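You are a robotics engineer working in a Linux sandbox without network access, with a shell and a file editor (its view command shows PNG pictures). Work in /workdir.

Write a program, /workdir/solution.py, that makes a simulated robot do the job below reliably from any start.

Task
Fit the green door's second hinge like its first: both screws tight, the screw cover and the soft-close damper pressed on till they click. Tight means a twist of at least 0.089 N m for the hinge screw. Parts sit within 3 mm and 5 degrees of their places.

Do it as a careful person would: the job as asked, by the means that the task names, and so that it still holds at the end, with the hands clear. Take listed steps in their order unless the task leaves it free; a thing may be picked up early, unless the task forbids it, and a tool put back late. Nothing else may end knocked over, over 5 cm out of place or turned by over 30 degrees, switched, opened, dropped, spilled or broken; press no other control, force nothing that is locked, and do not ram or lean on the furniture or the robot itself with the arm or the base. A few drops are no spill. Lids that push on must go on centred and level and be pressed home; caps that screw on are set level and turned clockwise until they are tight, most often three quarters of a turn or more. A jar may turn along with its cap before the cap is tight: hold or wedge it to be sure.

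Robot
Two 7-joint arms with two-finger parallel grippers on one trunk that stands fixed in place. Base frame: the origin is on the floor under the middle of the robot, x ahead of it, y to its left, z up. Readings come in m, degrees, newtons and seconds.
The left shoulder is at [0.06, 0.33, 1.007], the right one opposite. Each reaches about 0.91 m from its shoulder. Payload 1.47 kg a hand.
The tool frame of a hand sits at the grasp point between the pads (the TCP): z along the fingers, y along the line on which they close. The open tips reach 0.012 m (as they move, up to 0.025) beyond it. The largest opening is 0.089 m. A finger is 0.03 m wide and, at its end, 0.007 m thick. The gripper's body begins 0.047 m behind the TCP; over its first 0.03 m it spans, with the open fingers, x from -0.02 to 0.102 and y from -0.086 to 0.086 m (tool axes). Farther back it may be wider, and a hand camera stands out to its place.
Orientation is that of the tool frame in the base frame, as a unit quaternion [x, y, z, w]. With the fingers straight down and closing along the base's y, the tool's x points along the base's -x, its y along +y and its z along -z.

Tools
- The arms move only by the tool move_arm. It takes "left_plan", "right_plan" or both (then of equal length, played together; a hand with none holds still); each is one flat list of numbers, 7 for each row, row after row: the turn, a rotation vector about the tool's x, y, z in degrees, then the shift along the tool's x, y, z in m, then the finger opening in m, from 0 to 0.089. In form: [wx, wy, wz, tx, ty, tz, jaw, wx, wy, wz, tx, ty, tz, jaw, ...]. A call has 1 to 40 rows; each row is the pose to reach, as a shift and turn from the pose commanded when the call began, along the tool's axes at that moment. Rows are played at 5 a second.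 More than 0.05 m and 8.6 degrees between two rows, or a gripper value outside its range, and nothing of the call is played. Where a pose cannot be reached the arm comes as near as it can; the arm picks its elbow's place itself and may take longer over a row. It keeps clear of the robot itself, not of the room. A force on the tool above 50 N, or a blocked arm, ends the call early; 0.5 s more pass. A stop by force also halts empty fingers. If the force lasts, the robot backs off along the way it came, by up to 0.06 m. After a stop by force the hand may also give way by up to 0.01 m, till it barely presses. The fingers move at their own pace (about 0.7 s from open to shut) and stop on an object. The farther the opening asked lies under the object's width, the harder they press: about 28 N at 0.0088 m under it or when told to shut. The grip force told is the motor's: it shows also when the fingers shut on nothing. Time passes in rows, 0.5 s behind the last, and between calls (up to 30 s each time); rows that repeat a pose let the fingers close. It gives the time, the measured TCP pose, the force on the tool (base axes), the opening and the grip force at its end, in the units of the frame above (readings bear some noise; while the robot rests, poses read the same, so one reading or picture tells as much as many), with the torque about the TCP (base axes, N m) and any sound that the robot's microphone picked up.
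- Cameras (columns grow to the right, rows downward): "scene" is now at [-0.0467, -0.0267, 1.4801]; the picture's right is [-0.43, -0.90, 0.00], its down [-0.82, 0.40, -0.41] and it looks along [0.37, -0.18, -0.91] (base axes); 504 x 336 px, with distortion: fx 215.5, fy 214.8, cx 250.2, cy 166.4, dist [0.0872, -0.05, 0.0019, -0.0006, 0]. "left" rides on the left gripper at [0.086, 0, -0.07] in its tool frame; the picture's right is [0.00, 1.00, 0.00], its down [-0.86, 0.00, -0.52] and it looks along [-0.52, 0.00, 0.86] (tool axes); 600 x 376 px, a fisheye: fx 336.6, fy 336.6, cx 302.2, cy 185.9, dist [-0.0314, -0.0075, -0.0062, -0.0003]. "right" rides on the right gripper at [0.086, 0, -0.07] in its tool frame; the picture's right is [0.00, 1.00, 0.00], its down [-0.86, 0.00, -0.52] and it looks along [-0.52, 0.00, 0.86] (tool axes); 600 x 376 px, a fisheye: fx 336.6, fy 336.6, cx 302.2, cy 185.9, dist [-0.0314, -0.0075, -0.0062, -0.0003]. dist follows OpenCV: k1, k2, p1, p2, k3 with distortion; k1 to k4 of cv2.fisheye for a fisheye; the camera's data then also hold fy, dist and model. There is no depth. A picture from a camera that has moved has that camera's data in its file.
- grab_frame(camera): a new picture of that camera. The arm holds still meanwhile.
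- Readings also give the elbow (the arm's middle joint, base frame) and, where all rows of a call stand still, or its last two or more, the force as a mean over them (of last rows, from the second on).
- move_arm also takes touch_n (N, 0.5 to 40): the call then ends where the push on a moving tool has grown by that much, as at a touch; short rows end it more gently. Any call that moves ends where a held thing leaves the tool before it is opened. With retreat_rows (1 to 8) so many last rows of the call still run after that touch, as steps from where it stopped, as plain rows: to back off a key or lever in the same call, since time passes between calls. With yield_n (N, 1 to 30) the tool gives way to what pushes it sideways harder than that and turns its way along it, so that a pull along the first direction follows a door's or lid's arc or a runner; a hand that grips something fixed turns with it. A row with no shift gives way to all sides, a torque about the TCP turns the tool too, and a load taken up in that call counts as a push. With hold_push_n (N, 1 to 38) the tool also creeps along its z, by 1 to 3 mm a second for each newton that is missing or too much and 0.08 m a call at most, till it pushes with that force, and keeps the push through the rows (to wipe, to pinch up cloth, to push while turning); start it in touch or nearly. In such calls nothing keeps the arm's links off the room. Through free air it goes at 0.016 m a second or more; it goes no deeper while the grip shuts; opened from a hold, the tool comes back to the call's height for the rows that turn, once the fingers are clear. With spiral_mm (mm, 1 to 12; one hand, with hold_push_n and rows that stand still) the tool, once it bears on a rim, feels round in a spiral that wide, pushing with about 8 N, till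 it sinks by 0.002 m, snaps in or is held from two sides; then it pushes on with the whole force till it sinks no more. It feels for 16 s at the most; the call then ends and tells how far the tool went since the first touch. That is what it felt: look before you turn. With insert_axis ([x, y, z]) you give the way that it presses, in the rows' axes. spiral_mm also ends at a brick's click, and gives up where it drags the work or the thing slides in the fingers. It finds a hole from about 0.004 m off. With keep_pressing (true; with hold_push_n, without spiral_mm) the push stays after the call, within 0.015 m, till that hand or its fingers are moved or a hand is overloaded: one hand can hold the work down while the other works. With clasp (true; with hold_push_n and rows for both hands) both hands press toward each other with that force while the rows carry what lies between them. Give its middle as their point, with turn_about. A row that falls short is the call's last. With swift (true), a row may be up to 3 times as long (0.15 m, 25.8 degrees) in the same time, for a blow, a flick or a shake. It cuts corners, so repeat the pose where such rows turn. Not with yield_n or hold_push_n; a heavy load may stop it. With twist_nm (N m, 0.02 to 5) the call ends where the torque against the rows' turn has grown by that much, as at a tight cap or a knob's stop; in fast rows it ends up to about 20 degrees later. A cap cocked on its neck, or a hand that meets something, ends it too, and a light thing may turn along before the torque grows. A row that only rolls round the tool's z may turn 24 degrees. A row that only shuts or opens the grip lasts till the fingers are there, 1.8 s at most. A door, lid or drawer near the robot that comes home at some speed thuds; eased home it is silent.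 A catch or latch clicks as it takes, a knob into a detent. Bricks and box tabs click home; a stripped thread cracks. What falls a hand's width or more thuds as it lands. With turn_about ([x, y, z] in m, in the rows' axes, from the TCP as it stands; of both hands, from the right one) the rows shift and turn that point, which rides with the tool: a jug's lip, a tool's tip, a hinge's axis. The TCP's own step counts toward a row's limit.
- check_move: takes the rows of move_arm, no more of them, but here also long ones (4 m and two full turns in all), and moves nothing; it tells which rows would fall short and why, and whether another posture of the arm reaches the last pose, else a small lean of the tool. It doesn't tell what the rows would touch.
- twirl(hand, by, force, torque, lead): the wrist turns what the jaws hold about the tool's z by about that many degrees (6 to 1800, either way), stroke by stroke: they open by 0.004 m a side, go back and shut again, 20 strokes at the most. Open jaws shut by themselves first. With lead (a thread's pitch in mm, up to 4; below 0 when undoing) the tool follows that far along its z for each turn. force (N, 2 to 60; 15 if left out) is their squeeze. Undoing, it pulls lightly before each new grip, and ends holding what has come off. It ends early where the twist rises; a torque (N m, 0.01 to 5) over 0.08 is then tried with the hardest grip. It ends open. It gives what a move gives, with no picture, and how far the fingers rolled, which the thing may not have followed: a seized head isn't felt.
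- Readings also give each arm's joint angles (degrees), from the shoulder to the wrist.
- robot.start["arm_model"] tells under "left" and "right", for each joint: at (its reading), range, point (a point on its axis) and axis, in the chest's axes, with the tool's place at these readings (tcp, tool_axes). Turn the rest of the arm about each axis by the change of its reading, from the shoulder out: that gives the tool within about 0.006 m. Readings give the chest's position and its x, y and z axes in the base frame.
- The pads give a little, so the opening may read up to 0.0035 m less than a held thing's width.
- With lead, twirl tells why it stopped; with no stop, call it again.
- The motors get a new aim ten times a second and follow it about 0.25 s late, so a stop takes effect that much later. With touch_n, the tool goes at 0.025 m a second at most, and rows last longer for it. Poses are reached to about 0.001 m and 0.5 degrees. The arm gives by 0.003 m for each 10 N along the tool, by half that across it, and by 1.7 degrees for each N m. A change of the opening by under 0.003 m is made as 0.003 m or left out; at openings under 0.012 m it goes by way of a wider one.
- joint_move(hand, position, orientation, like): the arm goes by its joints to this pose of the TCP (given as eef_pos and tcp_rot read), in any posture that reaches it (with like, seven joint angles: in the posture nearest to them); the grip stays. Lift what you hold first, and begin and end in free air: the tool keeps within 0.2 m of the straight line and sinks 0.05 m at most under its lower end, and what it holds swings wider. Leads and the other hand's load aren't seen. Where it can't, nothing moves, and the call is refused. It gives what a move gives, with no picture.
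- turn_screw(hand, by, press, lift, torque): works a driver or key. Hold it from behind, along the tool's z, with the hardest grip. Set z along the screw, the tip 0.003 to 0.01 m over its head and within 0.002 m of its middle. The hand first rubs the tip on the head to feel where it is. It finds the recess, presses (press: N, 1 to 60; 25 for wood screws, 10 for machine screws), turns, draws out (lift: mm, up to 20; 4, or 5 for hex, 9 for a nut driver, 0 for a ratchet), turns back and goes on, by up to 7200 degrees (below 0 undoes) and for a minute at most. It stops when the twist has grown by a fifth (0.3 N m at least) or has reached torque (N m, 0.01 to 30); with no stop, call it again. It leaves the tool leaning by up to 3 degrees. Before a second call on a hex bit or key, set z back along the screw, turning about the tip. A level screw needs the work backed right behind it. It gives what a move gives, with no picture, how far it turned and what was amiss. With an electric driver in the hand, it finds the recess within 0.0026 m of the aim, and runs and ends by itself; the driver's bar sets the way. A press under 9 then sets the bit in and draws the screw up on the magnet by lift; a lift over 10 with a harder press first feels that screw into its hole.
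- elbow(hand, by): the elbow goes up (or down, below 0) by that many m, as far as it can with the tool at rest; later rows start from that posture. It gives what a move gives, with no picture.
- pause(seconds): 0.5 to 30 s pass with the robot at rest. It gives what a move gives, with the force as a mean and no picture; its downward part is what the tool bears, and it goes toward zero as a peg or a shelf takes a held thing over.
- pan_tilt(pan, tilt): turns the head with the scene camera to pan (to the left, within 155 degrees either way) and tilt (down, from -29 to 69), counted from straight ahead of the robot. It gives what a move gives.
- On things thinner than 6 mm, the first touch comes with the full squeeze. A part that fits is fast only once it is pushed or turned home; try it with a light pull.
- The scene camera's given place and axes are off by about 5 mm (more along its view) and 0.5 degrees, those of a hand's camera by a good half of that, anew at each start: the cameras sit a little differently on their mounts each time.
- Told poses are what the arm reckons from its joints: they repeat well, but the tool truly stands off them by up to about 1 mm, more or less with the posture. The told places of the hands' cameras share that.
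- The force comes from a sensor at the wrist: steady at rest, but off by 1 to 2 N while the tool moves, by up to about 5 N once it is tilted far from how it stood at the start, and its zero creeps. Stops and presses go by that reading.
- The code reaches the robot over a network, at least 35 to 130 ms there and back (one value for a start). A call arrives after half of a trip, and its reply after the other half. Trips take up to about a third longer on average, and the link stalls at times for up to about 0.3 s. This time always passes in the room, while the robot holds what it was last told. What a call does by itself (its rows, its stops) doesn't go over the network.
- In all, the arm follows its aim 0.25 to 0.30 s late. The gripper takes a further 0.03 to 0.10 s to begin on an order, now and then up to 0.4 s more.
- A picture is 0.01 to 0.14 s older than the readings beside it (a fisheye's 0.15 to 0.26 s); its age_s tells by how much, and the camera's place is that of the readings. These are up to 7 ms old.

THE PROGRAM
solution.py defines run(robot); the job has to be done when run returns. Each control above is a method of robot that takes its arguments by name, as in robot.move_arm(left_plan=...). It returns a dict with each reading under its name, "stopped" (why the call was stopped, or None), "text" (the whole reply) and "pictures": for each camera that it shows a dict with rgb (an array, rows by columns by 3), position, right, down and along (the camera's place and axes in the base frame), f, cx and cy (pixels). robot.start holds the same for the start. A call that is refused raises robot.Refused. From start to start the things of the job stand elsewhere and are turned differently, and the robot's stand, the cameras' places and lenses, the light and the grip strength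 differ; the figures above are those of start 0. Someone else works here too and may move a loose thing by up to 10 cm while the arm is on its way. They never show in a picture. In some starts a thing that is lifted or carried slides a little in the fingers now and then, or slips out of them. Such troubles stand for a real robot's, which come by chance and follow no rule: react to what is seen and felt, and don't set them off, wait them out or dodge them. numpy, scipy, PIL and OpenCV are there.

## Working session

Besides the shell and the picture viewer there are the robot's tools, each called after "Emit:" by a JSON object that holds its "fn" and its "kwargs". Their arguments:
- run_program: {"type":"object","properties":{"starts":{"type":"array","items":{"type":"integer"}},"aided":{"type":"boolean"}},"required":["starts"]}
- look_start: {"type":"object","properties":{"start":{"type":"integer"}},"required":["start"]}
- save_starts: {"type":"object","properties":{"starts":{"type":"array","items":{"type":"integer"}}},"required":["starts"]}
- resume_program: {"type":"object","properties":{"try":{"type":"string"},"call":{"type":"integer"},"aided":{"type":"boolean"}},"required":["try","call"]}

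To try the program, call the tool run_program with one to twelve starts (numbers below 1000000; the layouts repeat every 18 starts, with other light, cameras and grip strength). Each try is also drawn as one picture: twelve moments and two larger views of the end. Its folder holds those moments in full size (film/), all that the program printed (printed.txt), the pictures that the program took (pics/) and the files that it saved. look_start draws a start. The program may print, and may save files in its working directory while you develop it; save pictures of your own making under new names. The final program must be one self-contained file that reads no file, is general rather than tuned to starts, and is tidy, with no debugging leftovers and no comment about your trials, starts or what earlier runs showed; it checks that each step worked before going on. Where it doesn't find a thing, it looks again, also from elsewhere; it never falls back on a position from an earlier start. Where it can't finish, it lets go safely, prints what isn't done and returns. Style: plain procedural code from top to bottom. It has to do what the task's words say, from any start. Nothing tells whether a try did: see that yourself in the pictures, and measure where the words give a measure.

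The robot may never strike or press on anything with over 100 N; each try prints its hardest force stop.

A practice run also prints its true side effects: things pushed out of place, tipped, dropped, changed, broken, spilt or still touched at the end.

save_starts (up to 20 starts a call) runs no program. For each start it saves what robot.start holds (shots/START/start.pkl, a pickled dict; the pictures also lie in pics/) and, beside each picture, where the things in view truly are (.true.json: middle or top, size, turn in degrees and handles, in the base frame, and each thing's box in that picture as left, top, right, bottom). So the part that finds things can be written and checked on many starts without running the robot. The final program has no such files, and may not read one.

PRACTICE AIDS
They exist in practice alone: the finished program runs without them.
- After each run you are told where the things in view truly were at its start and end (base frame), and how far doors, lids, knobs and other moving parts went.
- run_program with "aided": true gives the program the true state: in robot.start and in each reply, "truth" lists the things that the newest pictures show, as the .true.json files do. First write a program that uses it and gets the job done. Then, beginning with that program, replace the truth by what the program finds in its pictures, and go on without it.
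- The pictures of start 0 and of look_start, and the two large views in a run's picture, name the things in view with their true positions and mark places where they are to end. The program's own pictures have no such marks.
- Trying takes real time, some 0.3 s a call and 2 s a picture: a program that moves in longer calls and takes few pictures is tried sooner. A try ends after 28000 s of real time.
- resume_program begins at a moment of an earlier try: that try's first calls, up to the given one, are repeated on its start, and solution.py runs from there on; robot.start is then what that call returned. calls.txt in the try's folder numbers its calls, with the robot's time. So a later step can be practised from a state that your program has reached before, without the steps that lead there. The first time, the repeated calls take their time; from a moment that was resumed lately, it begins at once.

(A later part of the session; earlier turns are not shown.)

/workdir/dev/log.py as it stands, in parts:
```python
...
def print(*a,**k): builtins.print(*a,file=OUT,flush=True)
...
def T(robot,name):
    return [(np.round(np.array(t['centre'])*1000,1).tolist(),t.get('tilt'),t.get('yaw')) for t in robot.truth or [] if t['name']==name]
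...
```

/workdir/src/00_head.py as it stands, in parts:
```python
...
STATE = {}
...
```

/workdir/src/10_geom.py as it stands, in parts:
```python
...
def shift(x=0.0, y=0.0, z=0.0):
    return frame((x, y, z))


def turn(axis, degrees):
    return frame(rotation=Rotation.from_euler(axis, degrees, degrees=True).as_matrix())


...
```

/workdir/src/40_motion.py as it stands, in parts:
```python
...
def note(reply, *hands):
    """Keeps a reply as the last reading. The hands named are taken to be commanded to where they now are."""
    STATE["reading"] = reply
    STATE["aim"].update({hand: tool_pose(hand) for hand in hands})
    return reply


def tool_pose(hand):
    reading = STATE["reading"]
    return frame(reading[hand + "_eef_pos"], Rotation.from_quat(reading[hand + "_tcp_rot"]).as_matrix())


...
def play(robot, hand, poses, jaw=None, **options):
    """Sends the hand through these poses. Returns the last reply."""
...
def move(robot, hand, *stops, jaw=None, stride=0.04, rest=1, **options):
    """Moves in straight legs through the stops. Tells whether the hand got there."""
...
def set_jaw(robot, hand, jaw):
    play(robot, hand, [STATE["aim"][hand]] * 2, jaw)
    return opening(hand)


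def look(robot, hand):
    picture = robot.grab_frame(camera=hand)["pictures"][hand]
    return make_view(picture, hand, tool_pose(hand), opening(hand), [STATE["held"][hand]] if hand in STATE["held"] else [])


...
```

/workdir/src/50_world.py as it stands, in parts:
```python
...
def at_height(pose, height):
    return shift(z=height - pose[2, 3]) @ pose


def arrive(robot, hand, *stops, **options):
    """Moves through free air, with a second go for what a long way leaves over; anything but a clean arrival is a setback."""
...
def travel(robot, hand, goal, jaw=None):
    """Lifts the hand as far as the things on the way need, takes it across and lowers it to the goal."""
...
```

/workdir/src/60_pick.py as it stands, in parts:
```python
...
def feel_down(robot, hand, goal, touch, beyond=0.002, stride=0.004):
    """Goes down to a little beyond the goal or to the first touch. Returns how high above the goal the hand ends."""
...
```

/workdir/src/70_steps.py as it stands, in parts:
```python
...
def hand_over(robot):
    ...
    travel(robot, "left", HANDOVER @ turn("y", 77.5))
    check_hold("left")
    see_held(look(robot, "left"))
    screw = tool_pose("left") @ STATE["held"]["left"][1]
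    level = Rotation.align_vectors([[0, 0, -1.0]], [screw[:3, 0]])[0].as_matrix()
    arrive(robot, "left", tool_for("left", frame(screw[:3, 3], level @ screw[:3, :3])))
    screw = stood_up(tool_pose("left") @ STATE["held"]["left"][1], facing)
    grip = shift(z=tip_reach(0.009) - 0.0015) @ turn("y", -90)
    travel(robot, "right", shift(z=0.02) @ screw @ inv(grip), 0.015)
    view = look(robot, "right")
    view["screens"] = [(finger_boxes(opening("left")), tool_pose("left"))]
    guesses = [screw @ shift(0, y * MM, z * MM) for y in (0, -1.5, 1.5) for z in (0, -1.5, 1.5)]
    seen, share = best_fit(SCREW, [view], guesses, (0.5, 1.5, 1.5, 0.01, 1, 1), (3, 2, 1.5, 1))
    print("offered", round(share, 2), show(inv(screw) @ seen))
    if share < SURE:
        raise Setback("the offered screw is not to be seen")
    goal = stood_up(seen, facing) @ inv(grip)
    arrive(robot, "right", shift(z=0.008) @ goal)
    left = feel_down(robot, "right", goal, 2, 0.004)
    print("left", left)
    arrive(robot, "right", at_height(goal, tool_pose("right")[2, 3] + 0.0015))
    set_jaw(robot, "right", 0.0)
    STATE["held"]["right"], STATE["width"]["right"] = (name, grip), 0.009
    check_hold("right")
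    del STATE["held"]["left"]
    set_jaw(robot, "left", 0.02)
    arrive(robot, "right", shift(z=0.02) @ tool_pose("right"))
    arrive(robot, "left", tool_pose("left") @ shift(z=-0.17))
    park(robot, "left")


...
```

```bash
cd /workdir; cat dev/mk.py dev/log.py dev/lib.py dev/p.py; ls runs; tail -40 runs/030_start0/trace.txt
```

```text
"""mk.py [RUN CALL] [last=N] [step=K] [start=S] [ex=file]: dev build"""
import sys,glob,pickle,base64,py_compile
a=[x for x in sys.argv[1:] if '=' not in x]; o=dict(x.split('=') for x in sys.argv[1:] if '=' in x)
s=''.join(open(f).read() for f in sorted(glob.glob('/workdir/src/*.py')))+open('/workdir/dev/log.py').read()
if a:
    f=glob.glob('/workdir/runs/%03d_start%s/states.pkl'%(int(a[0]),o.get('start','*')))[0]; st=pickle.load(open(f,'rb'))[int(a[1])]
    if 'step' in o: st['step']=int(o['step'])
    s+='RESUME=%r\n'%base64.b64encode(pickle.dumps((int(a[1]),st))).decode(); print(f,'step',st.get('step'))
if 'last' in o: s+='LAST=%s\n'%o['last']
if 'ex' in o: s+=open('/workdir/dev/'+o['ex']).read()
open('/workdir/solution.py','w').write(s); py_compile.compile('/workdir/solution.py',doraise=True)

# ---- dev logging
import pickle, time, copy, base64, traceback
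LOG=[]; STATES={}; RESUME=None; AFTER=None; LAST=None
np.set_printoptions(precision=4,suppress=True,linewidth=200)
OUT=open('trace.txt','w')
import builtins
def print(*a,**k): builtins.print(*a,file=OUT,flush=True)
def say(*a): builtins.print(*a); print(*a)
def show(p): return np.r_[p[:3,3]*1000,Rotation.from_matrix(p[:3,:3]).as_euler('ZYX',degrees=True)].round(2)
def snap(): return copy.deepcopy({k:v for k,v in STATE.items() if k!='reading'})
class Logged:
    def __init__(s,robot,verbose=1): s.r=robot; s.start=robot.start; s.Refused=robot.Refused; s.n=0; s.verbose=verbose; s.truth=robot.start.get('truth'); s.tag=''
    def __getattr__(s,name):
        f=getattr(s.r,name)
        def g(**k):
            STATES.setdefault(s.n,snap())
            r=f(**k); s.n+=1
            if r.get('truth'): s.truth=r['truth']
            if name=='grab_frame':
                h=k['camera']
                LOG.append(dict(pic=r['pictures'][h],hand=h,tool=tool_pose(h) if h!='scene' else None,jaw=opening(h) if h!='scene' else 0,truth=r.get('truth'),call=s.n,tag=s.tag,
                   tools={x:tool_pose(x) for x in SHOULDER},jaws={x:opening(x) for x in SHOULDER},state=snap()))
                if s.verbose: print('#%d pic %d %s %s'%(s.n,len(LOG)-1,h,s.tag))
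            elif s.verbose:
                hs=[h for h in SHOULDER if h+'_plan' in k or k.get('hand')==h] or ['right']
                o={a:b for a,b in k.items() if not a.endswith('_plan') and a not in('orientation','like','position','hand')}
                if name=='check_move': print('#%d check'%s.n,r['text']); return r
                for h in hs:
                    p=frame(r[h+'_eef_pos'],Rotation.from_quat(r[h+'_tcp_rot']).as_matrix())
                    print('#%d t%.0f %s%s %s p%s f%.0f tilt%.1f F%s T%s jaw%.1f g%.0f %s'%(s.n,r['t'],'' if name=='move_arm' else name+' ',h[0],o or '',(p[:3,3]*1000).round(1),facing_of(p),tilt_of(p),np.round(r[h+'_force'],1),np.round(r[h+'_wrist_torque'],2),r[h+'_gripper_width']*1000,r[h+'_grip_force'],(r['stopped'] or '').replace('the force on the tool changed by as much','TOUCH')[:120 if 'by as much' not in (r['stopped'] or '') else 36]))
                extra={a:b for a,b in r.items() if not a.startswith(('left_','right_','chest','head')) and a not in('t','text','pictures','truth','stopped') and 'joints allow' not in a and not a.startswith('stopped')}
                if extra: print('    ',extra)
            return r
        return g
def dump(): pickle.dump(LOG,open('log.pkl','wb')); pickle.dump(STATES,open('states.pkl','wb'))
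def T(robot,name):
    return [(np.round(np.array(t['centre'])*1000,1).tolist(),t.get('tilt'),t.get('yaw')) for t in robot.truth or [] if t['name']==name]
def true_hinge(t): return shift(*t['centre'])@turn('z',t['yaw'])@turn('x',t['tilt'])@shift(0,.0267,-.0045)@turn('z',90)
_run=run
def _marked(k,title,step):
    def g(robot):
        STATE['step']=k; STATES[robot.n]=snap(); say('== step %d %s at call %d'%(k,title,robot.n)); return step(robot)
    return title,g
def run(robot):
    robot=Logged(robot); STEPS[:]=[_marked(k,*s) for k,s in enumerate(STEPS)][:LAST]
    try:
        if RESUME:
            robot.n,st=pickle.loads(base64.b64decode(RESUME)); STATE.update(st); had='aim' in STATE; STATE.setdefault('aim',{}); note(robot.start,*(() if had else HANDS))
            if AFTER: AFTER(robot)
            else: work(robot,STEPS[st['step']:])
        else: _run(robot)
        STATE['step']=STATE.get('step',0)+1
    except Exception: print(traceback.format_exc()); say(traceback.format_exc()[-200:])
    finally: STATES[robot.n]=snap(); say('== end at call',robot.n,'t',STATE['reading']['t']); dump()
import glob,pickle,sys
exec(''.join(open(f).read() for f in sorted(glob.glob('/workdir/src/*.py'))))
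from scipy.optimize import least_squares
import geo
from geo import sheet
np.set_printoptions(precision=4,suppress=True,linewidth=200)
STATE.update(mount={'left':NOMINAL_MOUNT,'right':NOMINAL_MOUNT},things={},held={},bench=.74,**{'false screws':[]})
def old_mount(x): return frame(geo.MOUNT_P+x[:3],geo.MOUNT_R@Rotation.from_rotvec(x[3:6]).as_matrix())
def old_views(run,x,name):
    L=pickle.load(open(f'/workdir/runs/{run}/log.pkl','rb')); STATE['mount'][name]=old_mount(x)
    return [make_view(l['cam'],name,frame(l['p'],l['R']),l['jaw']) for l in L]
def overlay(shape,pose,view,size=360,pad=12,title='',gamma=.7):
    e=visible_edges(shape,pose,view); uv=project(view,apply(pose,e[:,:3] if len(e)>3 else shape['edges'][:,:3]))
    c=(uv.min(0)+uv.max(0))/2; w=min(600,(uv.max(0)-uv.min(0)).max()+2*pad); k=size/w
    M=np.array([[k,0,size/2-c[0]*k],[0,k,size/2-c[1]*k]]); t=cv2.warpAffine((255*(view['rgb'][:,:,::-1]/255.)**gamma).astype(np.uint8),M,(size,size),flags=cv2.INTER_CUBIC)
    if len(e)>3:
        for u,v in uv@M[:,:2].T+M[:,2]: cv2.circle(t,(int(u*16),int(v*16)),14,(0,0,255),-1,cv2.LINE_AA,4)
    cv2.putText(t,title,(2,12),0,.42,(0,255,255),1); return t
def fit_dims(make,d0,groups,iters=(5,3,2,2,1.5,1.5),sig=1.5,free=(5,5,5,5,5,5)):
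    """groups: list of [views,pose]; d0: dict of dims"""
    keys=list(d0); d=np.array([d0[k] for k in keys],float); D0=d.copy(); n=len(d)
    for reach in iters:
        sh=make(**dict(zip(keys,d))); J=[];G=[];W=[]
        for gi,(views,pose) in enumerate(groups):
            for v in views:
                eye=apply(inv(pose),lens_pose(v)[:3,3])
                def alle(s):
                    parts=[s['edges']]
                    for a,b,r in s['rods']:
                        a,b=np.array(a,float),np.array(b,float); q=unit(np.cross(b-a,eye/MM-(a+b)/2))*r
                        parts+=[line(a+sd*q,b+sd*q,spacing=1.0) for sd in(1,-1)]
                    return np.vstack(parts)
                A=alle(sh); e=visible_edges(sh,pose,v)
                if len(e)<4: continue
                idx=np.array([np.argmin(np.abs(A[:,:6]-r[:6]).sum(1)) for r in e])
                il=inv(lens_pose(v))@pose; px,al,nr=edge_normals(v,il,e); g,c=nearest_edges(v,px,al,nr,reach)
                j=np.zeros((len(e),n+6*len(groups)))
                for k in range(n):
                    for h in(1e-4,-1e-4):
                        dd=d.copy(); dd[k]+=h; B=alle(make(**dict(zip(keys,dd))))
                        if len(B)==len(A): j[:,k]=((to_pixels(v,apply(il,B[idx,:3]))-px)*nr).sum(1)/h; break
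                for k in range(6): j[:,n+6*gi+k]=((to_pixels(v,apply(il@SMALL_STEPS[k],e[:,:3]))-px)*nr).sum(1)/1e-5
                J.append(j);G.append(g);W.append(c*e[:,6])
        J=np.vstack(J);G=np.concatenate(G);W=np.concatenate(W); s=np.zeros(J.shape[1])
        pr=np.r_[np.full(n,sig**-2.),np.tile((np.maximum(free,1e-4)*np.repeat([MM,np.pi/180],3))**-2,len(groups))]
        for _ in range(6):
            t=W/(1+((G-J@s)/(.35*reach))**2)**1.5; s=np.linalg.solve(J.T@(J*t[:,None])+np.diag(pr),J.T@(t*G)-np.r_[(d-D0)*sig**-2,np.zeros(6*len(groups))])
        d+=s[:n]
        for gi,g in enumerate(groups): g[1]=g[1]@nudge(s[n+6*gi:n+6*gi+6])
    print({k:round(float(x),2) for k,x in zip(keys,d)},'med',np.median(np.abs(G-J@s)[W>.3]))
    return make(**dict(zip(keys,d)))
def show(p): return np.r_[p[:3,3]*1000,Rotation.from_matrix(p[:3,:3]).as_euler('ZYX',degrees=True)].round(2)
survey_=survey
def survey(s): return load(6 if s<9 else 7,s)
def load(run,start='*'):
    f=glob.glob(f'/workdir/runs/{int(run):03d}_start{start}/log.pkl')[0]
    L=pickle.load(open(f,'rb')); V=[]
    for l in L:
        v=make_view(l['pic'],l['hand'],l['tool'],l['jaw']); v.update({k:l[k] for k in l if k not in('pic',)}); V.append(v)
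    return V
def thumb(v,sc=.6,title=''):
    t=cv2.resize(v['rgb'][:,:,::-1],None,fx=sc,fy=sc,interpolation=cv2.INTER_AREA if sc<1 else cv2.INTER_CUBIC); cv2.putText(t,title,(2,12),0,.42,(0,255,255),1); return t


def edge_normals(view, in_lens, edges):
    pixels = to_pixels(view, apply(in_lens, edges[:, :3]))
    along = unit(to_pixels(view, apply(in_lens, edges[:, :3] + 0.0005 * edges[:, 3:6])) - pixels)
    return pixels, along, np.c_[-along[:, 1], along[:, 0]]
SMALL_STEPS = [nudge(1e-5 * np.eye(6)[k]) for k in range(6)]
def cal(s):
    m,D=pickle.load(open('/workdir/dev/cal.pkl','rb'))[s]; STATE['mount']=dict(m); return survey(s),D
def truths(V):
    out={}
    for v in V:
        for t in v['truth'] or []:
            L=out.setdefault(t['name'],[])
            if not any(np.linalg.norm(np.subtract(t['centre'],u['centre']))<.003 for u in L): L.append(t)
    return out
def crop(v,p,half,size=250,title='',gamma=.7):
    u,w=project(v,np.array(p,float)); k=size/(2*half); M=np.array([[k,0,size/2-u*k],[0,k,size/2-w*k]])
    t=cv2.warpAffine((255*(v['rgb'][:,:,::-1]/255.)**gamma).astype(np.uint8),M,(size,size),flags=cv2.INTER_CUBIC); cv2.putText(t,title,(2,12),0,.42,(0,255,255),1); return t

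def behind_fingers(view, points, g=0.0008):
    return hidden_by(grown(finger_boxes(view["jaw"]),g), apply(inv(view["tool"]), points), STATE["mount"][view["hand"]][:3, 3])
def world(s):
    STATE['things']=dict(pickle.load(open('/workdir/dev/world.pkl','rb'))[s]); STATE['bench']=STATE['things']['door'][2,3]-.022; return STATE['things']
"""p.py RUN START idx,.. [half]: full pics with crops around the finger tips"""
from lib import *
V=load(sys.argv[1],sys.argv[2]); idx=[int(i) for i in sys.argv[3].split(',')] if len(sys.argv)>3 else range(len(V)); half=int(sys.argv[4]) if len(sys.argv)>4 else 70
out=[]
for i in idx:
    v=V[i]; STATE.update(v['state']); out.append(np.hstack([thumb(v,.8,'%d #%d'%(i,v['call']))[:300],crop(v,apply(v['tool'],(0,0,.03)),half,300)]))
sheet(out,2)
002_start0
003_start0
004_start14
005_start1
006_start0
006_start1
006_start2
006_start3
006_start4
006_start5
006_start6
006_start7
006_start8
007_start10
007_start11
007_start12
007_start13
007_start14
007_start15
007_start16
007_start17
007_start9
008_start0
009_start0
010_start0
011_start0
012_start0
013_start0
014_start0
015_start0
016_start0
017_start0
018_start0
019_start0
020_start0
021_start0
022_start0
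023_start0
024_start0
025_start0
026_start0
027_start0
028_start0
029_start0
030_start0
#83 pic 2 left 
held first screw 0.69 [ 0.93 -0.2   0.84  0.    0.27 -0.  ]
#84 t225 l  p[340.2  29.7 870.1] f-100 tilt77.2 F[0.1 0.2 0.1] T[ 0.04 -0.03  0.01] jaw4.0 g25 
#85 t230 r  p[336.3   5.5 928. ] f-100 tilt0.2 F[0.  0.3 0.4] T[-0.03 -0.04 -0.02] jaw15.7 g0 
#86 pic 3 right 
offered 0.6 [-0.02 -0.23  0.23  0.06 -0.03 -0.  ]
#87 t231 r  p[336.6   5.2 916. ] f-100 tilt0.2 F[0.1 0.1 0.2] T[ 0.   -0.01 -0.01] jaw15.7 g0 
#88 t232 r {'touch_n': 2} p[336.8   5.6 907.2] f-100 tilt0.2 F[-0.2 -0.3  1. ] T[-0.04  0.03 -0.02] jaw16.4 g3 stopped in row 4 (right hand): TOUCH
left -0.0014980370138293342
#89 t233 r  p[336.6   5.6 907.5] f-100 tilt0.1 F[ 0.2  0.1 -1.5] T[-0.07  0.03 -0.01] jaw16.4 g3 
#90 t239 r  p[336.6   5.5 907.3] f-100 tilt0.1 F[ 0.8  0.2 -2.7] T[-0.09  0.14 -0.06] jaw16.0 g28 
Traceback (most recent call last):
  File "solution.py", line 1318, in run
    else: work(robot,STEPS[st['step']:])
          ~~~~^^^^^^^^^^^^^^^^^^^^^^^^^^
  File "solution.py", line 1260, in work
    step(robot)
    ~~~~^^^^^^^
  File "solution.py", line 1310, in g
    STATE['step']=k; STATES[robot.n]=snap(); say('== step %d %s at call %d'%(k,title,robot.n)); return step(robot)
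                                                                                                       ~~~~^^^^^^^
  File "solution.py", line 1252, in <lambda>
    ("start the first screw", lambda robot: start_screw(robot, 0)), ("start the second screw", lambda robot: start_screw(robot, 1)),
                                            ~~~~~~~~~~~^^^^^^^^^^
  File "solution.py", line 1178, in start_screw
    hand_over(robot)
    ~~~~~~~~~^^^^^^^
  File "solution.py", line 1155, in hand_over
    check_hold("right")
    ~~~~~~~~~~^^^^^^^^^
  File "solution.py", line 969, in check_hold
    raise Setback(f"the {hand} hand does not hold the {STATE['held'][hand][0]}")
<run_path>.Setback: the right hand does not hold the first screw

^^^^^^^
  File "solution.py", line 969, in check_hold
    raise Setback(f"the {hand} hand does not hold the {STATE['held'][hand][0]}")
<run_path>.Setback: the right hand does not hold the first screw

== end at call 90 t 239.3
```

```bash
cd /workdir; tail -45 runs/027_start0/trace.txt; cat runs/027_start0/calls.txt | tail -30 | cut -c1-200
```

```text
#85 t229 r  p[335.8   5.3 929. ] f-100 tilt0.1 F[ 0.2 -0.1  0.5] T[ 0.02 -0.01 -0.02] jaw15.7 g0 
#86 pic 3 right 
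offered 0.61 [ 0.01 -0.24  1.28  0.09 -0.05 -0.  ]
#87 t231 r  p[337.3   6.2 918.1] f-100 tilt0.1 F[0.2 0.  0.3] T[ 0.02  0.   -0.01] jaw15.7 g0 
#88 t232 r {'touch_n': 2} p[338.1   6.8 908.5] f-100 tilt0.1 F[0.6 0.3 1.1] T[-0.02  0.06  0.  ] jaw15.7 g0 stopped in row 5 (right hand): TOUCH
left -0.0010203192711684128
#89 t233 r  p[337.4   7.3 909.3] f-100 tilt0.1 F[0.2 0.3 0.1] T[-0.02  0.01 -0.01] jaw15.7 g0 
#90 t234 r  p[337.4   7.3 909.3] f-100 tilt0.1 F[0.3 0.2 0. ] T[0.   0.03 0.  ] jaw8.8 g28 
#91 t236 l  p[340.8  30.  870.2] f-100 tilt77.2 F[0.1 0.4 0.1] T[ 0.03 -0.03  0.01] jaw20.0 g0 
#92 t237 r  p[337.    6.8 929.9] f-100 tilt0.1 F[0.1 0.2 0.2] T[ 0.01 -0.02 -0.01] jaw8.8 g29 
#93 t238 l  p[351.1  87.5 883.4] f-100 tilt77.2 F[ 0.   0.2 -0.2] T[-0.01 -0.04  0.03] jaw20.0 g0 
#94 t240 l  p[ 348.4   91.  1042.7] f-98 tilt74.1 F[-0.4  5.3  0.9] T[ 0.   -0.08  0.11] jaw19.6 g0 stopped in row 7 (right hand): the force on the tool passed its limit at 61 N (the readings are from after the stop) (ha
     {'stops so far': '1, the hardest at 61 N'}
Traceback (most recent call last):
  File "solution.py", line 1225, in run
    else: work(robot,STEPS[st['step']:])
          ~~~~^^^^^^^^^^^^^^^^^^^^^^^^^^
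  File "solution.py", line 1167, in work
    step(robot)
    ~~~~^^^^^^^
  File "solution.py", line 1217, in g
    STATE['step']=k; STATES[robot.n]=snap(); say('== step %d %s at call %d'%(k,title,robot.n)); return step(robot)
                                                                                                       ~~~~^^^^^^^
  File "solution.py", line 1160, in <lambda>
    ("start the first screw", lambda robot: start_screw(robot, 0))]
                                            ~~~~~~~~~~~^^^^^^^^^^
  File "solution.py", line 1153, in start_screw
    hand_over(robot)
    ~~~~~~~~~^^^^^^^
  File "solution.py", line 1148, in hand_over
    park(robot, "left")
    ~~~~^^^^^^^^^^^^^^^
  File "solution.py", line 713, in park
    travel(robot, hand, parking(hand))
    ~~~~~~^^^^^^^^^^^^^^^^^^^^^^^^^^^^
  File "solution.py", line 703, in travel
    arrive(robot, hand, *[pose for pose in over if height > min(start[2, 3], goal[2, 3]) + 0.001], goal, jaw=jaw, rest=2)
    ~~~~~~^^^^^^^^^^^^^^^^^^^^^^^^^^^^^^^^^^^^^^^^^^^^^^^^^^^^^^^^^^^^^^^^^^^^^^^^^^^^^^^^^^^^^^^^^^^^^^^^^^^^^^^^^^^^^^^
  File "solution.py", line 690, in arrive
    raise Setback(f"the {hand} hand did not get there: {STATE['reading']['stopped'] or 'out of reach'}")
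<run_path>.Setback: the left hand did not get there: stopped in row 7 (right hand): the force on the tool passed its limit at 61 N (the readings are from after the stop) (hand on the other arm); the commanded pose is now the measured one

not get there: stopped in row 7 (right hand): the force on the tool passed its limit at 61 N (the readings are from after the stop) (hand on the other arm); the commanded pose is now the measured one

== end at call 94 t 239.9
65 186.3 s move_arm
66 190.4 s move_arm
67 190.5 s grab_frame
68 191.8 s move_arm
69 193.7 s move_arm
70 194.9 s move_arm
71 196.0 s move_arm
72 196.1 s grab_frame
73 201.4 s move_arm
74 209.5 s move_arm
75 209.6 s grab_frame
76 211.7 s move_arm
77 211.8 s grab_frame
78 213.0 s move_arm
79 215.1 s move_arm
80 216.3 s move_arm
81 217.3 s move_arm
82 222.8 s move_arm
83 222.9 s grab_frame
84 224.0 s move_arm
85 229.3 s move_arm
86 229.4 s grab_frame
87 230.6 s move_arm
88 232.2 s move_arm
89 233.3 s move_arm
90 234.5 s move_arm
91 235.7 s move_arm
92 236.7 s move_arm
93 238.0 s move_arm
94 239.9 s move_arm
```

```bash
cd /workdir; python3 - <<'E'
p='src/70_steps.py'; s=open(p).read()
s=s.replace('''    travel(robot, "right", shift(z=0.02) @ screw @ inv(grip), 0.015)''','''    travel(robot, "right", shift(z=0.02) @ screw @ inv(grip), 0.0125)''')
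s=s.replace('''    arrive(robot, "right", shift(z=0.008) @ goal)
    left = feel_down(robot, "right", goal, 2, 0.004)
    print("left", left)
    arrive(robot, "right", at_height(goal, tool_pose("right")[2, 3] + 0.0015))
    set_jaw(robot, "right", 0.0)
''','''    arrive(robot, "right", shift(z=0.007) @ goal, rest=2)
    move(robot, "right", goal, stride=0.001, touch_n=1.5)
    if STATE["reading"]["stopped"]:
        goal = at_height(goal, tool_pose("right")[2, 3] + 0.0008)
        arrive(robot, "right", shift(z=0.003) @ goal, goal, stride=0.002, rest=2)
    set_jaw(robot, "right", 0.0)
''')
open(p,'w').write(s)
E
python3 dev/mk.py 24 72 last=5
```

```text
/workdir/runs/024_start0/states.pkl step 3
```

Emit:
{"fn": "resume_program", "kwargs": {"try": "024_start0", "call": 72, "aided": true}}

```text
start 0: the program ran to its end; ended at 400 s after 71 calls; force stops 0; side effects: none; picture: runs/031_start0/film.png
truly, at the start (base frame, m): loose cup hinge middle [0.297, -0.238, 0.752], turned -15.0 degrees; hinge screw middle [0.351, -0.068, 0.743], turned -113.0 degrees; hinge screw middle [0.357, -0.134, 0.743], turned -34.0 degrees; hinge screw cover middle [0.274, -0.059, 0.745], turned 12.0 degrees; soft-close damper middle [0.282, 0.062, 0.751], turned 137.0 degrees; electric cross screwdriver middle [0.469, -0.235, 0.899], turned -91.0 degrees; way bar (green end pushed in: it drives in; red: o middle [0.464, -0.235, 0.848], slid to 0.005 (shut -0.005, open 0.005); electric cross screwdriver shaft middle [0.47, -0.235, 0.795], turned to 0.0 degrees (shut 0.0, open 360.0); tool block middle [0.47, -0.235, 0.775], turned -91.0 degrees; hinge leaflet middle [0.709, -0.015, 0.873], turned -90.0 degrees; handover label middle [0.433, 0.335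, 0.8], turned -90.0 degrees; label feeder middle [0.473, 0.335, 0.77], turned -90.0 degrees
truly, at the end (base frame, m): loose cup hinge middle [0.387, -0.055, 0.766], turned -90.0 degrees; hinge screw middle [0.424, -0.033, 0.767], turned 102.0 degrees; hinge screw middle [0.424, -0.077, 0.767], turned 96.0 degrees; hinge screw cover middle [0.274, -0.059, 0.745], turned 12.0 degrees; soft-close damper middle [0.282, 0.062, 0.751], turned 137.0 degrees; way bar (green end pushed in: it drives in; red: o middle [0.464, -0.235, 0.848], slid to 0.005 (shut -0.005, open 0.005); electric cross screwdriver shaft middle [0.47, -0.235, 0.795], turned to 0.0 degrees (shut 0.0, open 360.0); tool block middle [0.47, -0.235, 0.775], turned -91.0 degrees; electric cross screwdriver middle [0.469, -0.235, 0.899], turned -91.0 degrees; hinge leaflet middle [0.709, -0.015, 0.873], turned -90.0 degrees; label feeder middle [0.473, 0.335, 0.77], turned -90.0 degrees; handover box left outer wall middle [0.357, 0.723, 0.741], turned to -0.0 degrees (shut 90.0, open 0.0); handover box left back ear middle [0.437, 0.712, 0.741], turned to 0.0 degrees (shut 90.0, open 0.0)
truly, parts that move: way bar (green end pushed in: it drives in; red: o slides from -5 (shut) to 5 (open) mm: 5 at the start, 5 to 5 on the way, 5 at the end; electric cross screwdriver shaft turns from 0 (shut) to 360 (open) degrees: 0 at the start, 0 to 0 on the way, 0 at the end; handover box right front ear turns from 90 (shut) to 0 (open) degrees: -0 at the start, -0 to -0 on the way, -0 at the end; handover box front wall turns from 90 (shut) to 0 (open) degrees: 0 at the start, 0 to 0 on the way, 0 at the end; handover box right outer wall turns from 90 (shut) to 0 (open) degrees: -0 at the start, -0 to -0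 on the way, -0 at the end; handover box right wall top turns from 90 (shut) to 0 (open) degrees: -0 at the start, -0 to -0 on the way, -0 at the end; handover box right inner wall turns from 90 (shut) to 0 (open) degrees: -0 at the start, -0 to -0 on the way, -0 at the end; handover box right back ear turns from 90 (shut) to 0 (open) degrees: 0 at the start, 0 to 0 on the way, 0 at the end
== step 3 start the first screw at call 72
== step 4 start the second screw at call 107
== end at call 143 t 399.7
```

```bash
cd /workdir; cut -c1-190 runs/031_start0/trace.txt
```

```text
STEP start the first screw
== step 3 start the first screw at call 72
#73 t201 r  p[ 250.6 -519.9 1100.6] f-45 tilt0.1 F[0.  0.2 0.3] T[-0.01 -0.04 -0.03] jaw28.4 g0 
#74 t210 l  p[ 372.8 -129.7  840. ] f-164 tilt0.9 F[ 0.  -0.1  0. ] T[ 0.02  0.   -0.01] jaw12.8 g0 
#75 pic 0 left 
first screw seen 0.64 [ 352.95 -134.86  743.46   12.51   12.49    0.11]
#76 t212 l  p[ 361.3 -133.8  794.2] f-167 tilt0.3 F[-0.1 -0.1  0.1] T[ 0.   -0.01 -0.01] jaw18.0 g0 
#77 pic 1 left 
first screw seen 0.53 [ 352.44 -134.75  743.56   12.41   12.48    0.09]
#78 t213 l  p[ 372.9 -129.9  784.4] f-167 tilt0.3 F[0. 0. 0.] T[-0.01  0.   -0.01] jaw14.0 g0 
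#79 t216 l {'touch_n': 2.5} p[ 373.  -130.4  765.1] f-167 tilt0.3 F[-0.1  0.   0.6] T[ 0.01 -0.01 -0.02] jaw14.0 g0 stopped in row 7 (left hand): TOUCH 
#80 t217 l  p[ 373.  -130.4  765.1] f-167 tilt0.3 F[-0.2 -0.2  0.2] T[ 0.01 -0.01 -0.01] jaw4.0 g25 
#81 t218 l  p[ 373.1 -130.4  777.5] f-167 tilt0.2 F[ 0.  -0.3  0.1] T[ 0.04  0.   -0.01] jaw4.0 g25 
#82 t223 l  p[340.3  30.2 870.3] f-100 tilt77.5 F[0.2 0.1 0. ] T[ 0.03 -0.03  0.  ] jaw4.0 g25 
#83 pic 2 left 
held first screw 0.69 [ 0.01 -0.21 -0.03 -0.01 -0.08 -0.  ]
#84 t225 l  p[340.4  30.2 870.4] f-100 tilt77.5 F[ 0.1  0.2 -0.1] T[ 0.02 -0.04  0.01] jaw4.0 g25 
#85 t230 r  p[335.1   5.8 929.8] f-100 tilt0.2 F[0.1 0.4 0.5] T[-0.05  0.   -0.02] jaw12.4 g0 
#86 pic 3 right 
offered 0.57 [ 0.09 -0.29  0.36  0.07 -0.02  0.  ]
#87 t231 r  p[336.2   5.  916.4] f-100 tilt0.2 F[0.  0.2 0.2] T[-0.01 -0.02 -0.01] jaw12.4 g0 
#88 t233 r {'touch_n': 1.5} p[336.4   5.6 910.5] f-100 tilt0.2 F[0.5 0.1 0.3] T[0.   0.05 0.  ] jaw12.4 g0 
#89 t235 r  p[336.2   5.8 909.9] f-100 tilt0.2 F[0.8 0.4 0.2] T[-0.07 -0.01  0.01] jaw8.8 g28 
#90 t236 l  p[340.2  30.3 870.3] f-100 tilt77.5 F[0.1 0.1 0. ] T[ 0.02 -0.04  0.  ] jaw20.0 g0 
#91 t237 r  p[334.9   5.6 929.8] f-100 tilt0.2 F[0.2 0.1 0.1] T[ 0.01 -0.01 -0.01] jaw8.8 g28 
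#92 t239 l  p[369.1 194.2 906.6] f-100 tilt77.5 F[0.2 0.2 0. ] T[ 0.03 -0.03  0.  ] jaw20.0 g0 
#93 t247 l  p[ 250.7  519.6 1099.7] f45 tilt0.3 F[0. 0. 0.] T[ 0.   -0.01 -0.01] jaw20.0 g0 
#94 t254 r  p[424.2 -77.  809.2] f100 tilt0.1 F[0.4 0.  0.3] T[ 0.02  0.02 -0.02] jaw8.8 g28 
#95 pic 4 right 
held first screw 0.67 [-0.26 -0.12 -0.05  0.03 -0.9  -0.  ]
fixed hinge 0.65 [-0.04 -0.28  0.19 -0.    0.   -0.  ]
#96 t255 r  p[424.5 -71.1 803.4] f100 tilt0.2 F[0.2 0.1 0.4] T[0.01 0.   0.  ] jaw8.8 g28 
#97 t257 r {'touch_n': 1.5} p[424.5 -71.  799.5] f100 tilt0.2 F[0.1 0.2 0.5] T[-0.02 -0.02 -0.01] jaw8.8 g28 stopped in row 7 (right hand): TOUCH
flange 0.00036275880972125307
#98 t258 r  p[423.9 -71.4 802.5] f100 tilt0.5 F[0.2 0.1 0.5] T[ 0.    0.   -0.02] jaw8.8 g28 
#99 t259 r  p[424.  -77.2 802.5] f100 tilt0.4 F[0.  0.3 0.3] T[-0.04 -0.02 -0.01] jaw8.8 g28 
#100 t261 r {'touch_n': 1.5} p[424.3 -77.6 796.9] f100 tilt0.0 F[0.1 0.1 0.4] T[-0.01 -0.02  0.  ] jaw8.8 g28 stopped in row 7 (right hand): TOUCH
peck 0 0 0.4 [-0.4   0.08  0.41  0.    0.    0.02]
#101 t264 r {'hold_push_n': 3} p[424.3 -77.6 797.1] f100 tilt0.2 F[0.2 0.2 0.3] T[ 0.01 -0.01  0.  ] jaw9.2 g28 
#102 t293 twirl r {'by': 540, 'lead': 1.8, 'force': 15} p[424.3 -77.4 795.2] f-80 tilt0.4 F[0.3 0.4 0.1] T[-0.05  0.01 -0.02] jaw14.8 g0 
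     {'fingers rolled': 540.0, 'strokes': 4}
#103 t294 r  p[424.2 -77.4 795.2] f-80 tilt0.4 F[-0.2  0.2  0.4] T[-0.04  0.03 -0.03] jaw8.8 g28 
#104 t295 r  p[424.1 -77.4 795.3] f-80 tilt0.4 F[ 0.9  0.7 -2.5] T[-0.01 -0.01 -0.01] jaw8.8 g28 
pull 2.9
#105 t296 r  p[424.1 -77.4 795.3] f-80 tilt0.4 F[ 0.7  0.6 -2.6] T[-0.03  0.01 -0.03] jaw8.8 g28 
#106 t298 r  p[424.  -77.5 796.4] f-80 tilt0.4 F[0.6 0.4 0.3] T[-0.05  0.05 -0.03] jaw20.9 g0 
#107 t299 r  p[423.7 -77.3 832.7] f-80 tilt0.4 F[0.4 0.3 0. ] T[-0.03  0.03 -0.02] jaw20.9 g0 
STEP start the second screw
== step 4 start the second screw at call 107
#108 t304 r  p[ 248.9 -519.4 1101.2] f-45 tilt0.1 F[0.6 0.3 0. ] T[-0.04  0.06 -0.01] jaw20.9 g0 
#109 t311 l  p[301.8 166.8 839.8] f-120 tilt0.4 F[ 0.  -0.2  0.2] T[ 0.03 -0.01 -0.01] jaw14.0 g0 
#110 pic 5 left 
second screw seen 0.66 [294.54 149.39 743.58  61.63  12.5    0.35]
#111 t313 l  p[305.5 167.9 795. ] f-118 tilt0.6 F[-0.2 -0.3  0. ] T[ 0.03 -0.03 -0.01] jaw14.0 g0 
#112 pic 6 left 
second screw seen 0.65 [294.39 149.42 743.71  61.64  12.49   0.36]
#113 t314 l  p[304.7 168.3 784.3] f-118 tilt0.6 F[-0.1 -0.3  0.1] T[ 0.05 -0.01 -0.01] jaw14.0 g0 
#114 t316 l {'touch_n': 2.5} p[305.6 166.7 765.2] f-119 tilt0.6 F[-0.6 -0.3  2.1] T[ 0.03 -0.02 -0.02] jaw14.0 g0 stopped in row 7 (left hand): TOUCH 
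#115 t317 l  p[305.6 166.7 765.2] f-119 tilt0.6 F[-0.1 -0.3  0.2] T[ 0.03 -0.01 -0.02] jaw4.0 g25 
#116 t318 l  p[305.6 167.1 777.3] f-119 tilt0.5 F[-0.1 -0.2 -0.1] T[ 0.03 -0.02 -0.01] jaw4.0 g26 
#117 t323 l  p[339.2  30.2 869.6] f-100 tilt77.6 F[0.  0.3 0.1] T[ 0.04 -0.03  0.02] jaw4.0 g26 
#118 pic 7 left 
held second screw 0.61 [-0.07 -0.07  0.07 -0.03 -0.69 -0.  ]
#119 t324 l  p[339.4  30.2 868.8] f-100 tilt78.1 F[0.  0.3 0.1] T[ 0.04 -0.03  0.03] jaw4.0 g25 
#120 t329 r  p[335.8   6.  928.3] f-100 tilt0.1 F[0.7 0.3 0.2] T[-0.02  0.07  0.  ] jaw12.1 g0 
#121 pic 8 right 
offered 0.54 [ 0.02 -0.08  1.17 -0.   -0.06 -0.  ]
#122 t331 r  p[335.9   6.9 915.1] f-100 tilt0.2 F[0.5 0.1 0.3] T[0.01 0.07 0.  ] jaw12.1 g0 
#123 t333 r {'touch_n': 1.5} p[336.    6.8 909.1] f-100 tilt0.2 F[0.6 0.2 0.4] T[-0.02  0.05  0.01] jaw12.1 g0 
#124 t334 r  p[335.8   6.9 908.6] f-100 tilt0.2 F[-0.5  0.3  1.9] T[0.04 0.12 0.01] jaw9.2 g28 
#125 t336 l  p[338.5  30.5 869.3] f-100 tilt78.1 F[0.  0.2 0.1] T[ 0.03 -0.03  0.02] jaw20.0 g0 
#126 t337 r  p[336.3   6.7 928.2] f-100 tilt0.2 F[0.5 0.3 0.1] T[-0.04  0.07  0.  ] jaw9.2 g28 
#127 t338 l  p[367.1 194.9 904.5] f-100 tilt78.0 F[0. 0. 0.] T[ 0.04 -0.03  0.02] jaw20.0 g0 
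#128 t346 l  p[ 250.7  520.6 1098.8] f45 tilt0.1 F[-0.1 -0.4  0.2] T[ 0.06 -0.02 -0.01] jaw20.0 g0 
#129 t353 r  p[424.4 -32.4 808.4] f100 tilt0.2 F[0.6 0.3 0.6] T[-0.04  0.07  0.  ] jaw9.2 g28 
#130 pic 9 right 
held second screw 0.69 [-0.13 -0.08 -0.2   0.   -1.03 -0.  ]
fixed hinge 0.56 [-0.75 -0.76 -0.11 -0.38 -0.    0.  ]
#131 t354 r  p[423.5 -39.2 803. ] f100 tilt0.2 F[0.6 0.4 0.3] T[-0.04  0.07  0.  ] jaw9.2 g28 
#132 t356 r {'touch_n': 1.5} p[423.8 -38.8 799.3] f100 tilt0.2 F[0.6 0.3 0.4] T[-0.02  0.05  0.01] jaw9.2 g28 stopped in row 6 (right hand): TOUCH
flange 0.00026016770693304547
#133 t357 r  p[423.8 -39.  802.4] f99 tilt0.5 F[0.4 0.4 0.3] T[-0.04  0.04 -0.01] jaw9.2 g28 
#134 t358 r  p[423.2 -32.6 801.6] f99 tilt0.3 F[0.6 0.2 0.4] T[-0.01  0.07 -0.01] jaw9.2 g28 
#135 t360 r {'touch_n': 1.5} p[423.7 -33.  797.6] f99 tilt0.4 F[1.3 0.  0.6] T[ 0.02  0.08 -0.02] jaw9.2 g28 stopped in row 6 (right hand): TOUCH
#136 t361 r {'touch_n': 1.5} p[424.3 -33.4 796.1] f99 tilt0.2 F[1.  0.2 0.7] T[-0.08  0.1  -0.03] jaw9.2 g28 stopped in row 3 (right hand): TOUCH
peck 0 0 -0.2 [ 0.2   0.6   0.63 -0.17  0.01  0.29]
#137 t364 r {'hold_push_n': 3} p[424.3 -33.4 796.1] f100 tilt0.0 F[ 2.5 -1.6  3.1] T[-0.09  0.04  0.  ] jaw9.2 g28 
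#138 t394 twirl r {'by': 540, 'lead': 1.8, 'force': 15} p[423.8 -32.9 793.6] f-81 tilt0.6 F[0.7 0.3 0.4] T[-0.02  0.07 -0.01] jaw14.8 g0 
     {'fingers rolled': 540.0, 'strokes': 4}
#139 t395 r  p[424.  -32.8 793.5] f-81 tilt0.6 F[1.5 0.4 0.6] T[-0.01  0.05 -0.01] jaw9.2 g28 
#140 t396 r  p[424.  -32.8 793.5] f-81 tilt0.6 F[ 2.5  1.4 -3. ] T[0.01 0.08 0.  ] jaw9.2 g28 
pull 3.6
#141 t397 r  p[424.1 -32.8 793.6] f-81 tilt0.6 F[ 1.8  1.4 -4.2] T[-0.03  0.09  0.01] jaw9.2 g28 
#142 t399 r  p[424.6 -32.4 794.1] f-81 tilt0.6 F[2.  1.  1.3] T[-0.02  0.03  0.01] jaw20.9 g0 
#143 t400 r  p[424.4 -32.4 831.3] f-81 tilt0.4 F[0.7 0.2 0.6] T[-0.01  0.08  0.  ] jaw20.9 g0 
== end at call 143 t 399.7
```

```bash
cd /workdir; python3 dev/mk.py 31 143 last=6
```

```text
/workdir/runs/031_start0/states.pkl step 5
```

Emit:
{"fn": "resume_program", "kwargs": {"try": "031_start0", "call": 143, "aided": true}}

```text
start 0: the program ran to its end; ended at 484 s after 24 calls; force stops 0; side effects: none; picture: runs/032_start0/film.png
truly, at the start (base frame, m): loose cup hinge middle [0.297, -0.238, 0.752], turned -15.0 degrees; hinge screw middle [0.351, -0.068, 0.743], turned -113.0 degrees; hinge screw middle [0.357, -0.134, 0.743], turned -34.0 degrees; hinge screw cover middle [0.274, -0.059, 0.745], turned 12.0 degrees; soft-close damper middle [0.282, 0.062, 0.751], turned 137.0 degrees; electric cross screwdriver middle [0.469, -0.235, 0.899], turned -91.0 degrees; way bar (green end pushed in: it drives in; red: o middle [0.464, -0.235, 0.848], slid to 0.005 (shut -0.005, open 0.005); electric cross screwdriver shaft middle [0.47, -0.235, 0.795], turned to 0.0 degrees (shut 0.0, open 360.0); tool block middle [0.47, -0.235, 0.775], turned -91.0 degrees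; hinge leaflet middle [0.709, -0.015, 0.873], turned -90.0 degrees; handover label middle [0.433, 0.335, 0.8], turned -90.0 degrees; label feeder middle [0.473, 0.335, 0.77], turned -90.0 degrees
truly, at the end (base frame, m): loose cup hinge middle [0.388, -0.055, 0.767], turned -90.0 degrees; hinge screw middle [0.424, -0.032, 0.76], turned 155.0 degrees; hinge screw middle [0.424, -0.077, 0.76], turned 153.0 degrees; hinge screw cover middle [0.274, -0.059, 0.745], turned 12.0 degrees; soft-close damper middle [0.282, 0.062, 0.751], turned 137.0 degrees; electric cross screwdriver middle [0.467, -0.233, 0.899], turned -90.0 degrees; way bar (green end pushed in: it drives in; red: o middle [0.463, -0.234, 0.848], slid to 0.005 (shut -0.005, open 0.005); tool block middle [0.47, -0.235, 0.775], turned -91.0 degrees; handover box right front ear middle [0.277, 0.508, 0.741], turned to -0.0 degrees (shut 90.0, open 0.0); handover box front wall middle [0.276, 0.61, 0.741], turned to 0.0 degrees (shut 90.0, open 0.0); hinge leaflet middle [0.709, -0.015, 0.873], turned -90.0 degrees; handover box right outer wall middle [0.357, 0.497, 0.741], turned to -0.0 degrees (shut 90.0, open 0.0); handover box right wall top middle [0.357, 0.464, 0.741], turned to -0.0 degrees (shut 90.0, open 0.0); handover box right inner wall middle [0.357, 0.432, 0.741], turned to -0.0 degrees (shut 90.0, open 0.0); handover box middle [0.357, 0.61, 0.741], turned -90.0 degrees; handover label middle [0.433, 0.335, 0.8], turned -90.0 degrees
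truly, parts that move: way bar (green end pushed in: it drives in; red: o slides from -5 (shut) to 5 (open) mm: 5 at the start, 5 to 5 on the way, 5 at the end; electric cross screwdriver shaft turns from 0 (shut) to 360 (open) degrees: 0 at the start, -2822.6 to 0 on the way, -2822.6 at the end; handover box right front ear turns from 90 (shut) to 0 (open) degrees: -0 at the start, -0 to -0 on the way, -0 at the end; handover box front wall turns from 90 (shut) to 0 (open) degrees: 0 at the start, 0 to 0 on the way, 0 at the end; handover box right outer wall turns from 90 (shut) to 0 (open) degrees: -0 at the start, -0 to -0 on the way, -0 at the end; handover box right wall top turns from 90 (shut) to 0 (open) degrees: -0 at the start, -0 to -0 on the way, -0 at the end; handover box right inner wall turns from 90 (shut) to 0 (open) degrees: -0 at the start, -0 to -0 on the way, -0 at the end; handover box right back ear turns from 90 (shut) to 0 (open) degrees: 0 at the start, 0 to 0 on the way, 0 at the end
== step 5 tighten the screws at call 143
== end at call 167 t 483.7
```

```bash
cd /workdir; cut -c1-250 runs/032_start0/trace.txt
```

```text
STEP tighten the screws
== step 5 tighten the screws at call 143
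#144 t402 r  p[ 423.7  -32.3 1015.1] f-81 tilt0.5 F[0.6 0.1 0.4] T[ 0.01  0.07 -0.01] jaw20.9 g0 
#145 t406 r  p[ 468.9 -236.  1014.9] f-1 tilt0.4 F[0.5 0.2 0.6] T[-0.01  0.06 -0.01] jaw69.7 g0 
#146 pic 0 right 
driver 0.8594582463907963 [ 469.9  -234.71  745.5    -0.91   -0.29    0.17]
#147 t407 r  p[ 469.2 -235.  1000.3] f-1 tilt0.1 F[0.7 0.3 0.5] T[-0.03  0.09 -0.01] jaw69.7 g0 
#148 t412 r {'touch_n': 4} p[ 469.4 -235.1  925.1] f-1 tilt0.1 F[0.7 0.3 0.5] T[-0.02  0.09 -0.01] jaw69.7 g0 
#149 t413 r  p[ 469.5 -235.   925.3] f-1 tilt0.0 F[0.7 0.2 0.5] T[-0.01  0.09 -0.01] jaw41.9 g28 
#150 t415 r  p[ 469.1 -235.2 1005.4] f-1 tilt0.1 F[ 0.5  0.2 -2.8] T[-0.01  0.06 -0.01] jaw41.9 g28 
#151 t418 r  p[423.8 -77.1 980.5] f-1 tilt0.1 F[ 0.6 -0.1 -3. ] T[0.03 0.07 0.01] jaw41.9 g28 
#152 pic 1 right 
held driver 0.81 [-0.11  0.09  0.02  0.02  0.06 -0.01]
fixed hinge 0.41 [-1.44 -0.8   0.02  0.11 -0.    0.  ]
#153 t419 r  p[422.4 -77.9 960.5] f-1 tilt0.1 F[ 0.6  0.1 -2.5] T[ 0.    0.08 -0.01] jaw41.9 g28 
#154 t444 turn_screw r {'by': 3600, 'press': 20, 'lift': 4} p[422.  -77.3 944.3] f1 tilt0.4 F[ 1.   0.4 -5. ] T[0.01 0.06 0.05] jaw41.9 g28 the twist has grown
     {'heard': 'click', 'turned': 0.0}
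[422.97 -76.84 764.32   0.71  -0.28   0.1 ] [422.71 -77.86 775.89  -0.69  -0.     0.  ] [([424.0, -33.0, 767.0], 0, 102.0), ([424.0, -77.0, 760.0], 0, 153.0)]
#155 t445 r  p[422.1 -77.1 975.1] f1 tilt0.3 F[ 0.5  0.3 -2.9] T[-0.03  0.05 -0.01] jaw41.9 g28 
#156 t446 r  p[423.3 -32.9 979.6] f1 tilt0.3 F[ 0.5  0.2 -2.5] T[-0.03  0.05 -0.02] jaw41.9 g28 
#157 pic 2 right 
held driver 0.79 [ 0.03  0.01  0.01  0.02 -0.01  0.01]
fixed hinge 0.52 [ 0.2  -0.35  0.01 -0.13  0.   -0.  ]
#158 t448 r  p[423.1 -33.  959.3] f1 tilt0.3 F[ 0.4  0.1 -2.7] T[0.   0.05 0.  ] jaw41.9 g28 
#159 t470 turn_screw r {'by': 3600, 'press': 20, 'lift': 4} p[422.  -32.4 944.2] f2 tilt0.5 F[ 0.8  0.4 -5. ] T[0.01 0.03 0.07] jaw41.9 g28 the twist has grown
     {'heard': 'click', 'turned': 0.0}
[423.36 -31.91 764.24   2.1   -0.41   0.11] [424.3  -32.46 774.05   0.44   0.    -0.  ] [([424.0, -32.0, 760.0], 0, 155.0), ([424.0, -77.0, 760.0], 0, 153.0)]
#160 t471 r  p[421.8 -32.2 974.6] f2 tilt0.5 F[ 0.7  0.2 -3. ] T[-0.02  0.08 -0.01] jaw41.9 g28 
#161 t474 r  p[ 453.5 -234.8 1004.4] f-1 tilt0.2 F[ 0.7  0.  -2.8] T[0.01 0.08 0.  ] jaw41.9 g27 
#162 pic 3 right 
held driver 0.8 [-0.08 -0.21  0.4  -0.03  0.01 -0.07]
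fixed tool block 0.65 [-1.32  0.41  0.17 -0.07  0.   -0.  ]
#163 t475 r  p[ 470.4 -235.1  994.1] f-0 tilt0.1 F[ 0.2  0.2 -2.9] T[-0.01  0.01  0.  ] jaw41.9 g28 
#164 t480 r {'touch_n': 4} p[ 470.1 -235.   925.2] f-0 tilt0.1 F[ 0.6  0.1 -2.6] T[0.   0.05 0.01] jaw41.9 g28 stopped in row 20 (right hand): TOUC
#165 t481 r {'touch_n': 4} p[ 470.1 -235.1  925.2] f-0 tilt0.0 F[ 0.4  0.4 -2.1] T[ 0.    0.05 -0.01] jaw41.9 g28 stopped in row 2 (right hand): TOUCH
peck 0 0 1.3 [ 0.98 -0.22  1.26  0.27  0.02  0.01]
#166 t482 r  p[ 470.  -235.   925.2] f-0 tilt0.1 F[0.3 0.2 0.4] T[-0.01  0.02 -0.02] jaw69.7 g0 
#167 t484 r  p[ 469.2 -233.8 1015. ] f-0 tilt0.0 F[0.6 0.1 0.4] T[-0.02  0.06 -0.01] jaw69.7 g0 
== end at call 167 t 483.7
```

```bash
cd /workdir; cat > dev/ex5.py <<'E'
def AFTER(robot):
    r = note(robot.turn_screw(hand="right", by=3600, press=20, lift=4), "right")
    print(r["text"][:900]); print(T(robot,"hinge screw"))
    r = note(robot.pause(seconds=1))
    for k in range(5):
        play(robot,"right",[STATE["aim"]["right"]@turn("z",a) for a in (2,4,6,6,6)],hold_push_n=3)
        look(robot,"right"); print(T(robot,"hinge screw"),T(robot,"electric cross screwdriver shaft"))
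        if abs(STATE["reading"]["right_wrist_torque"][2])>0.16: break
E
python3 dev/mk.py 32 153 ex=ex5.py
```

```text
/workdir/runs/032_start0/states.pkl step 5
```

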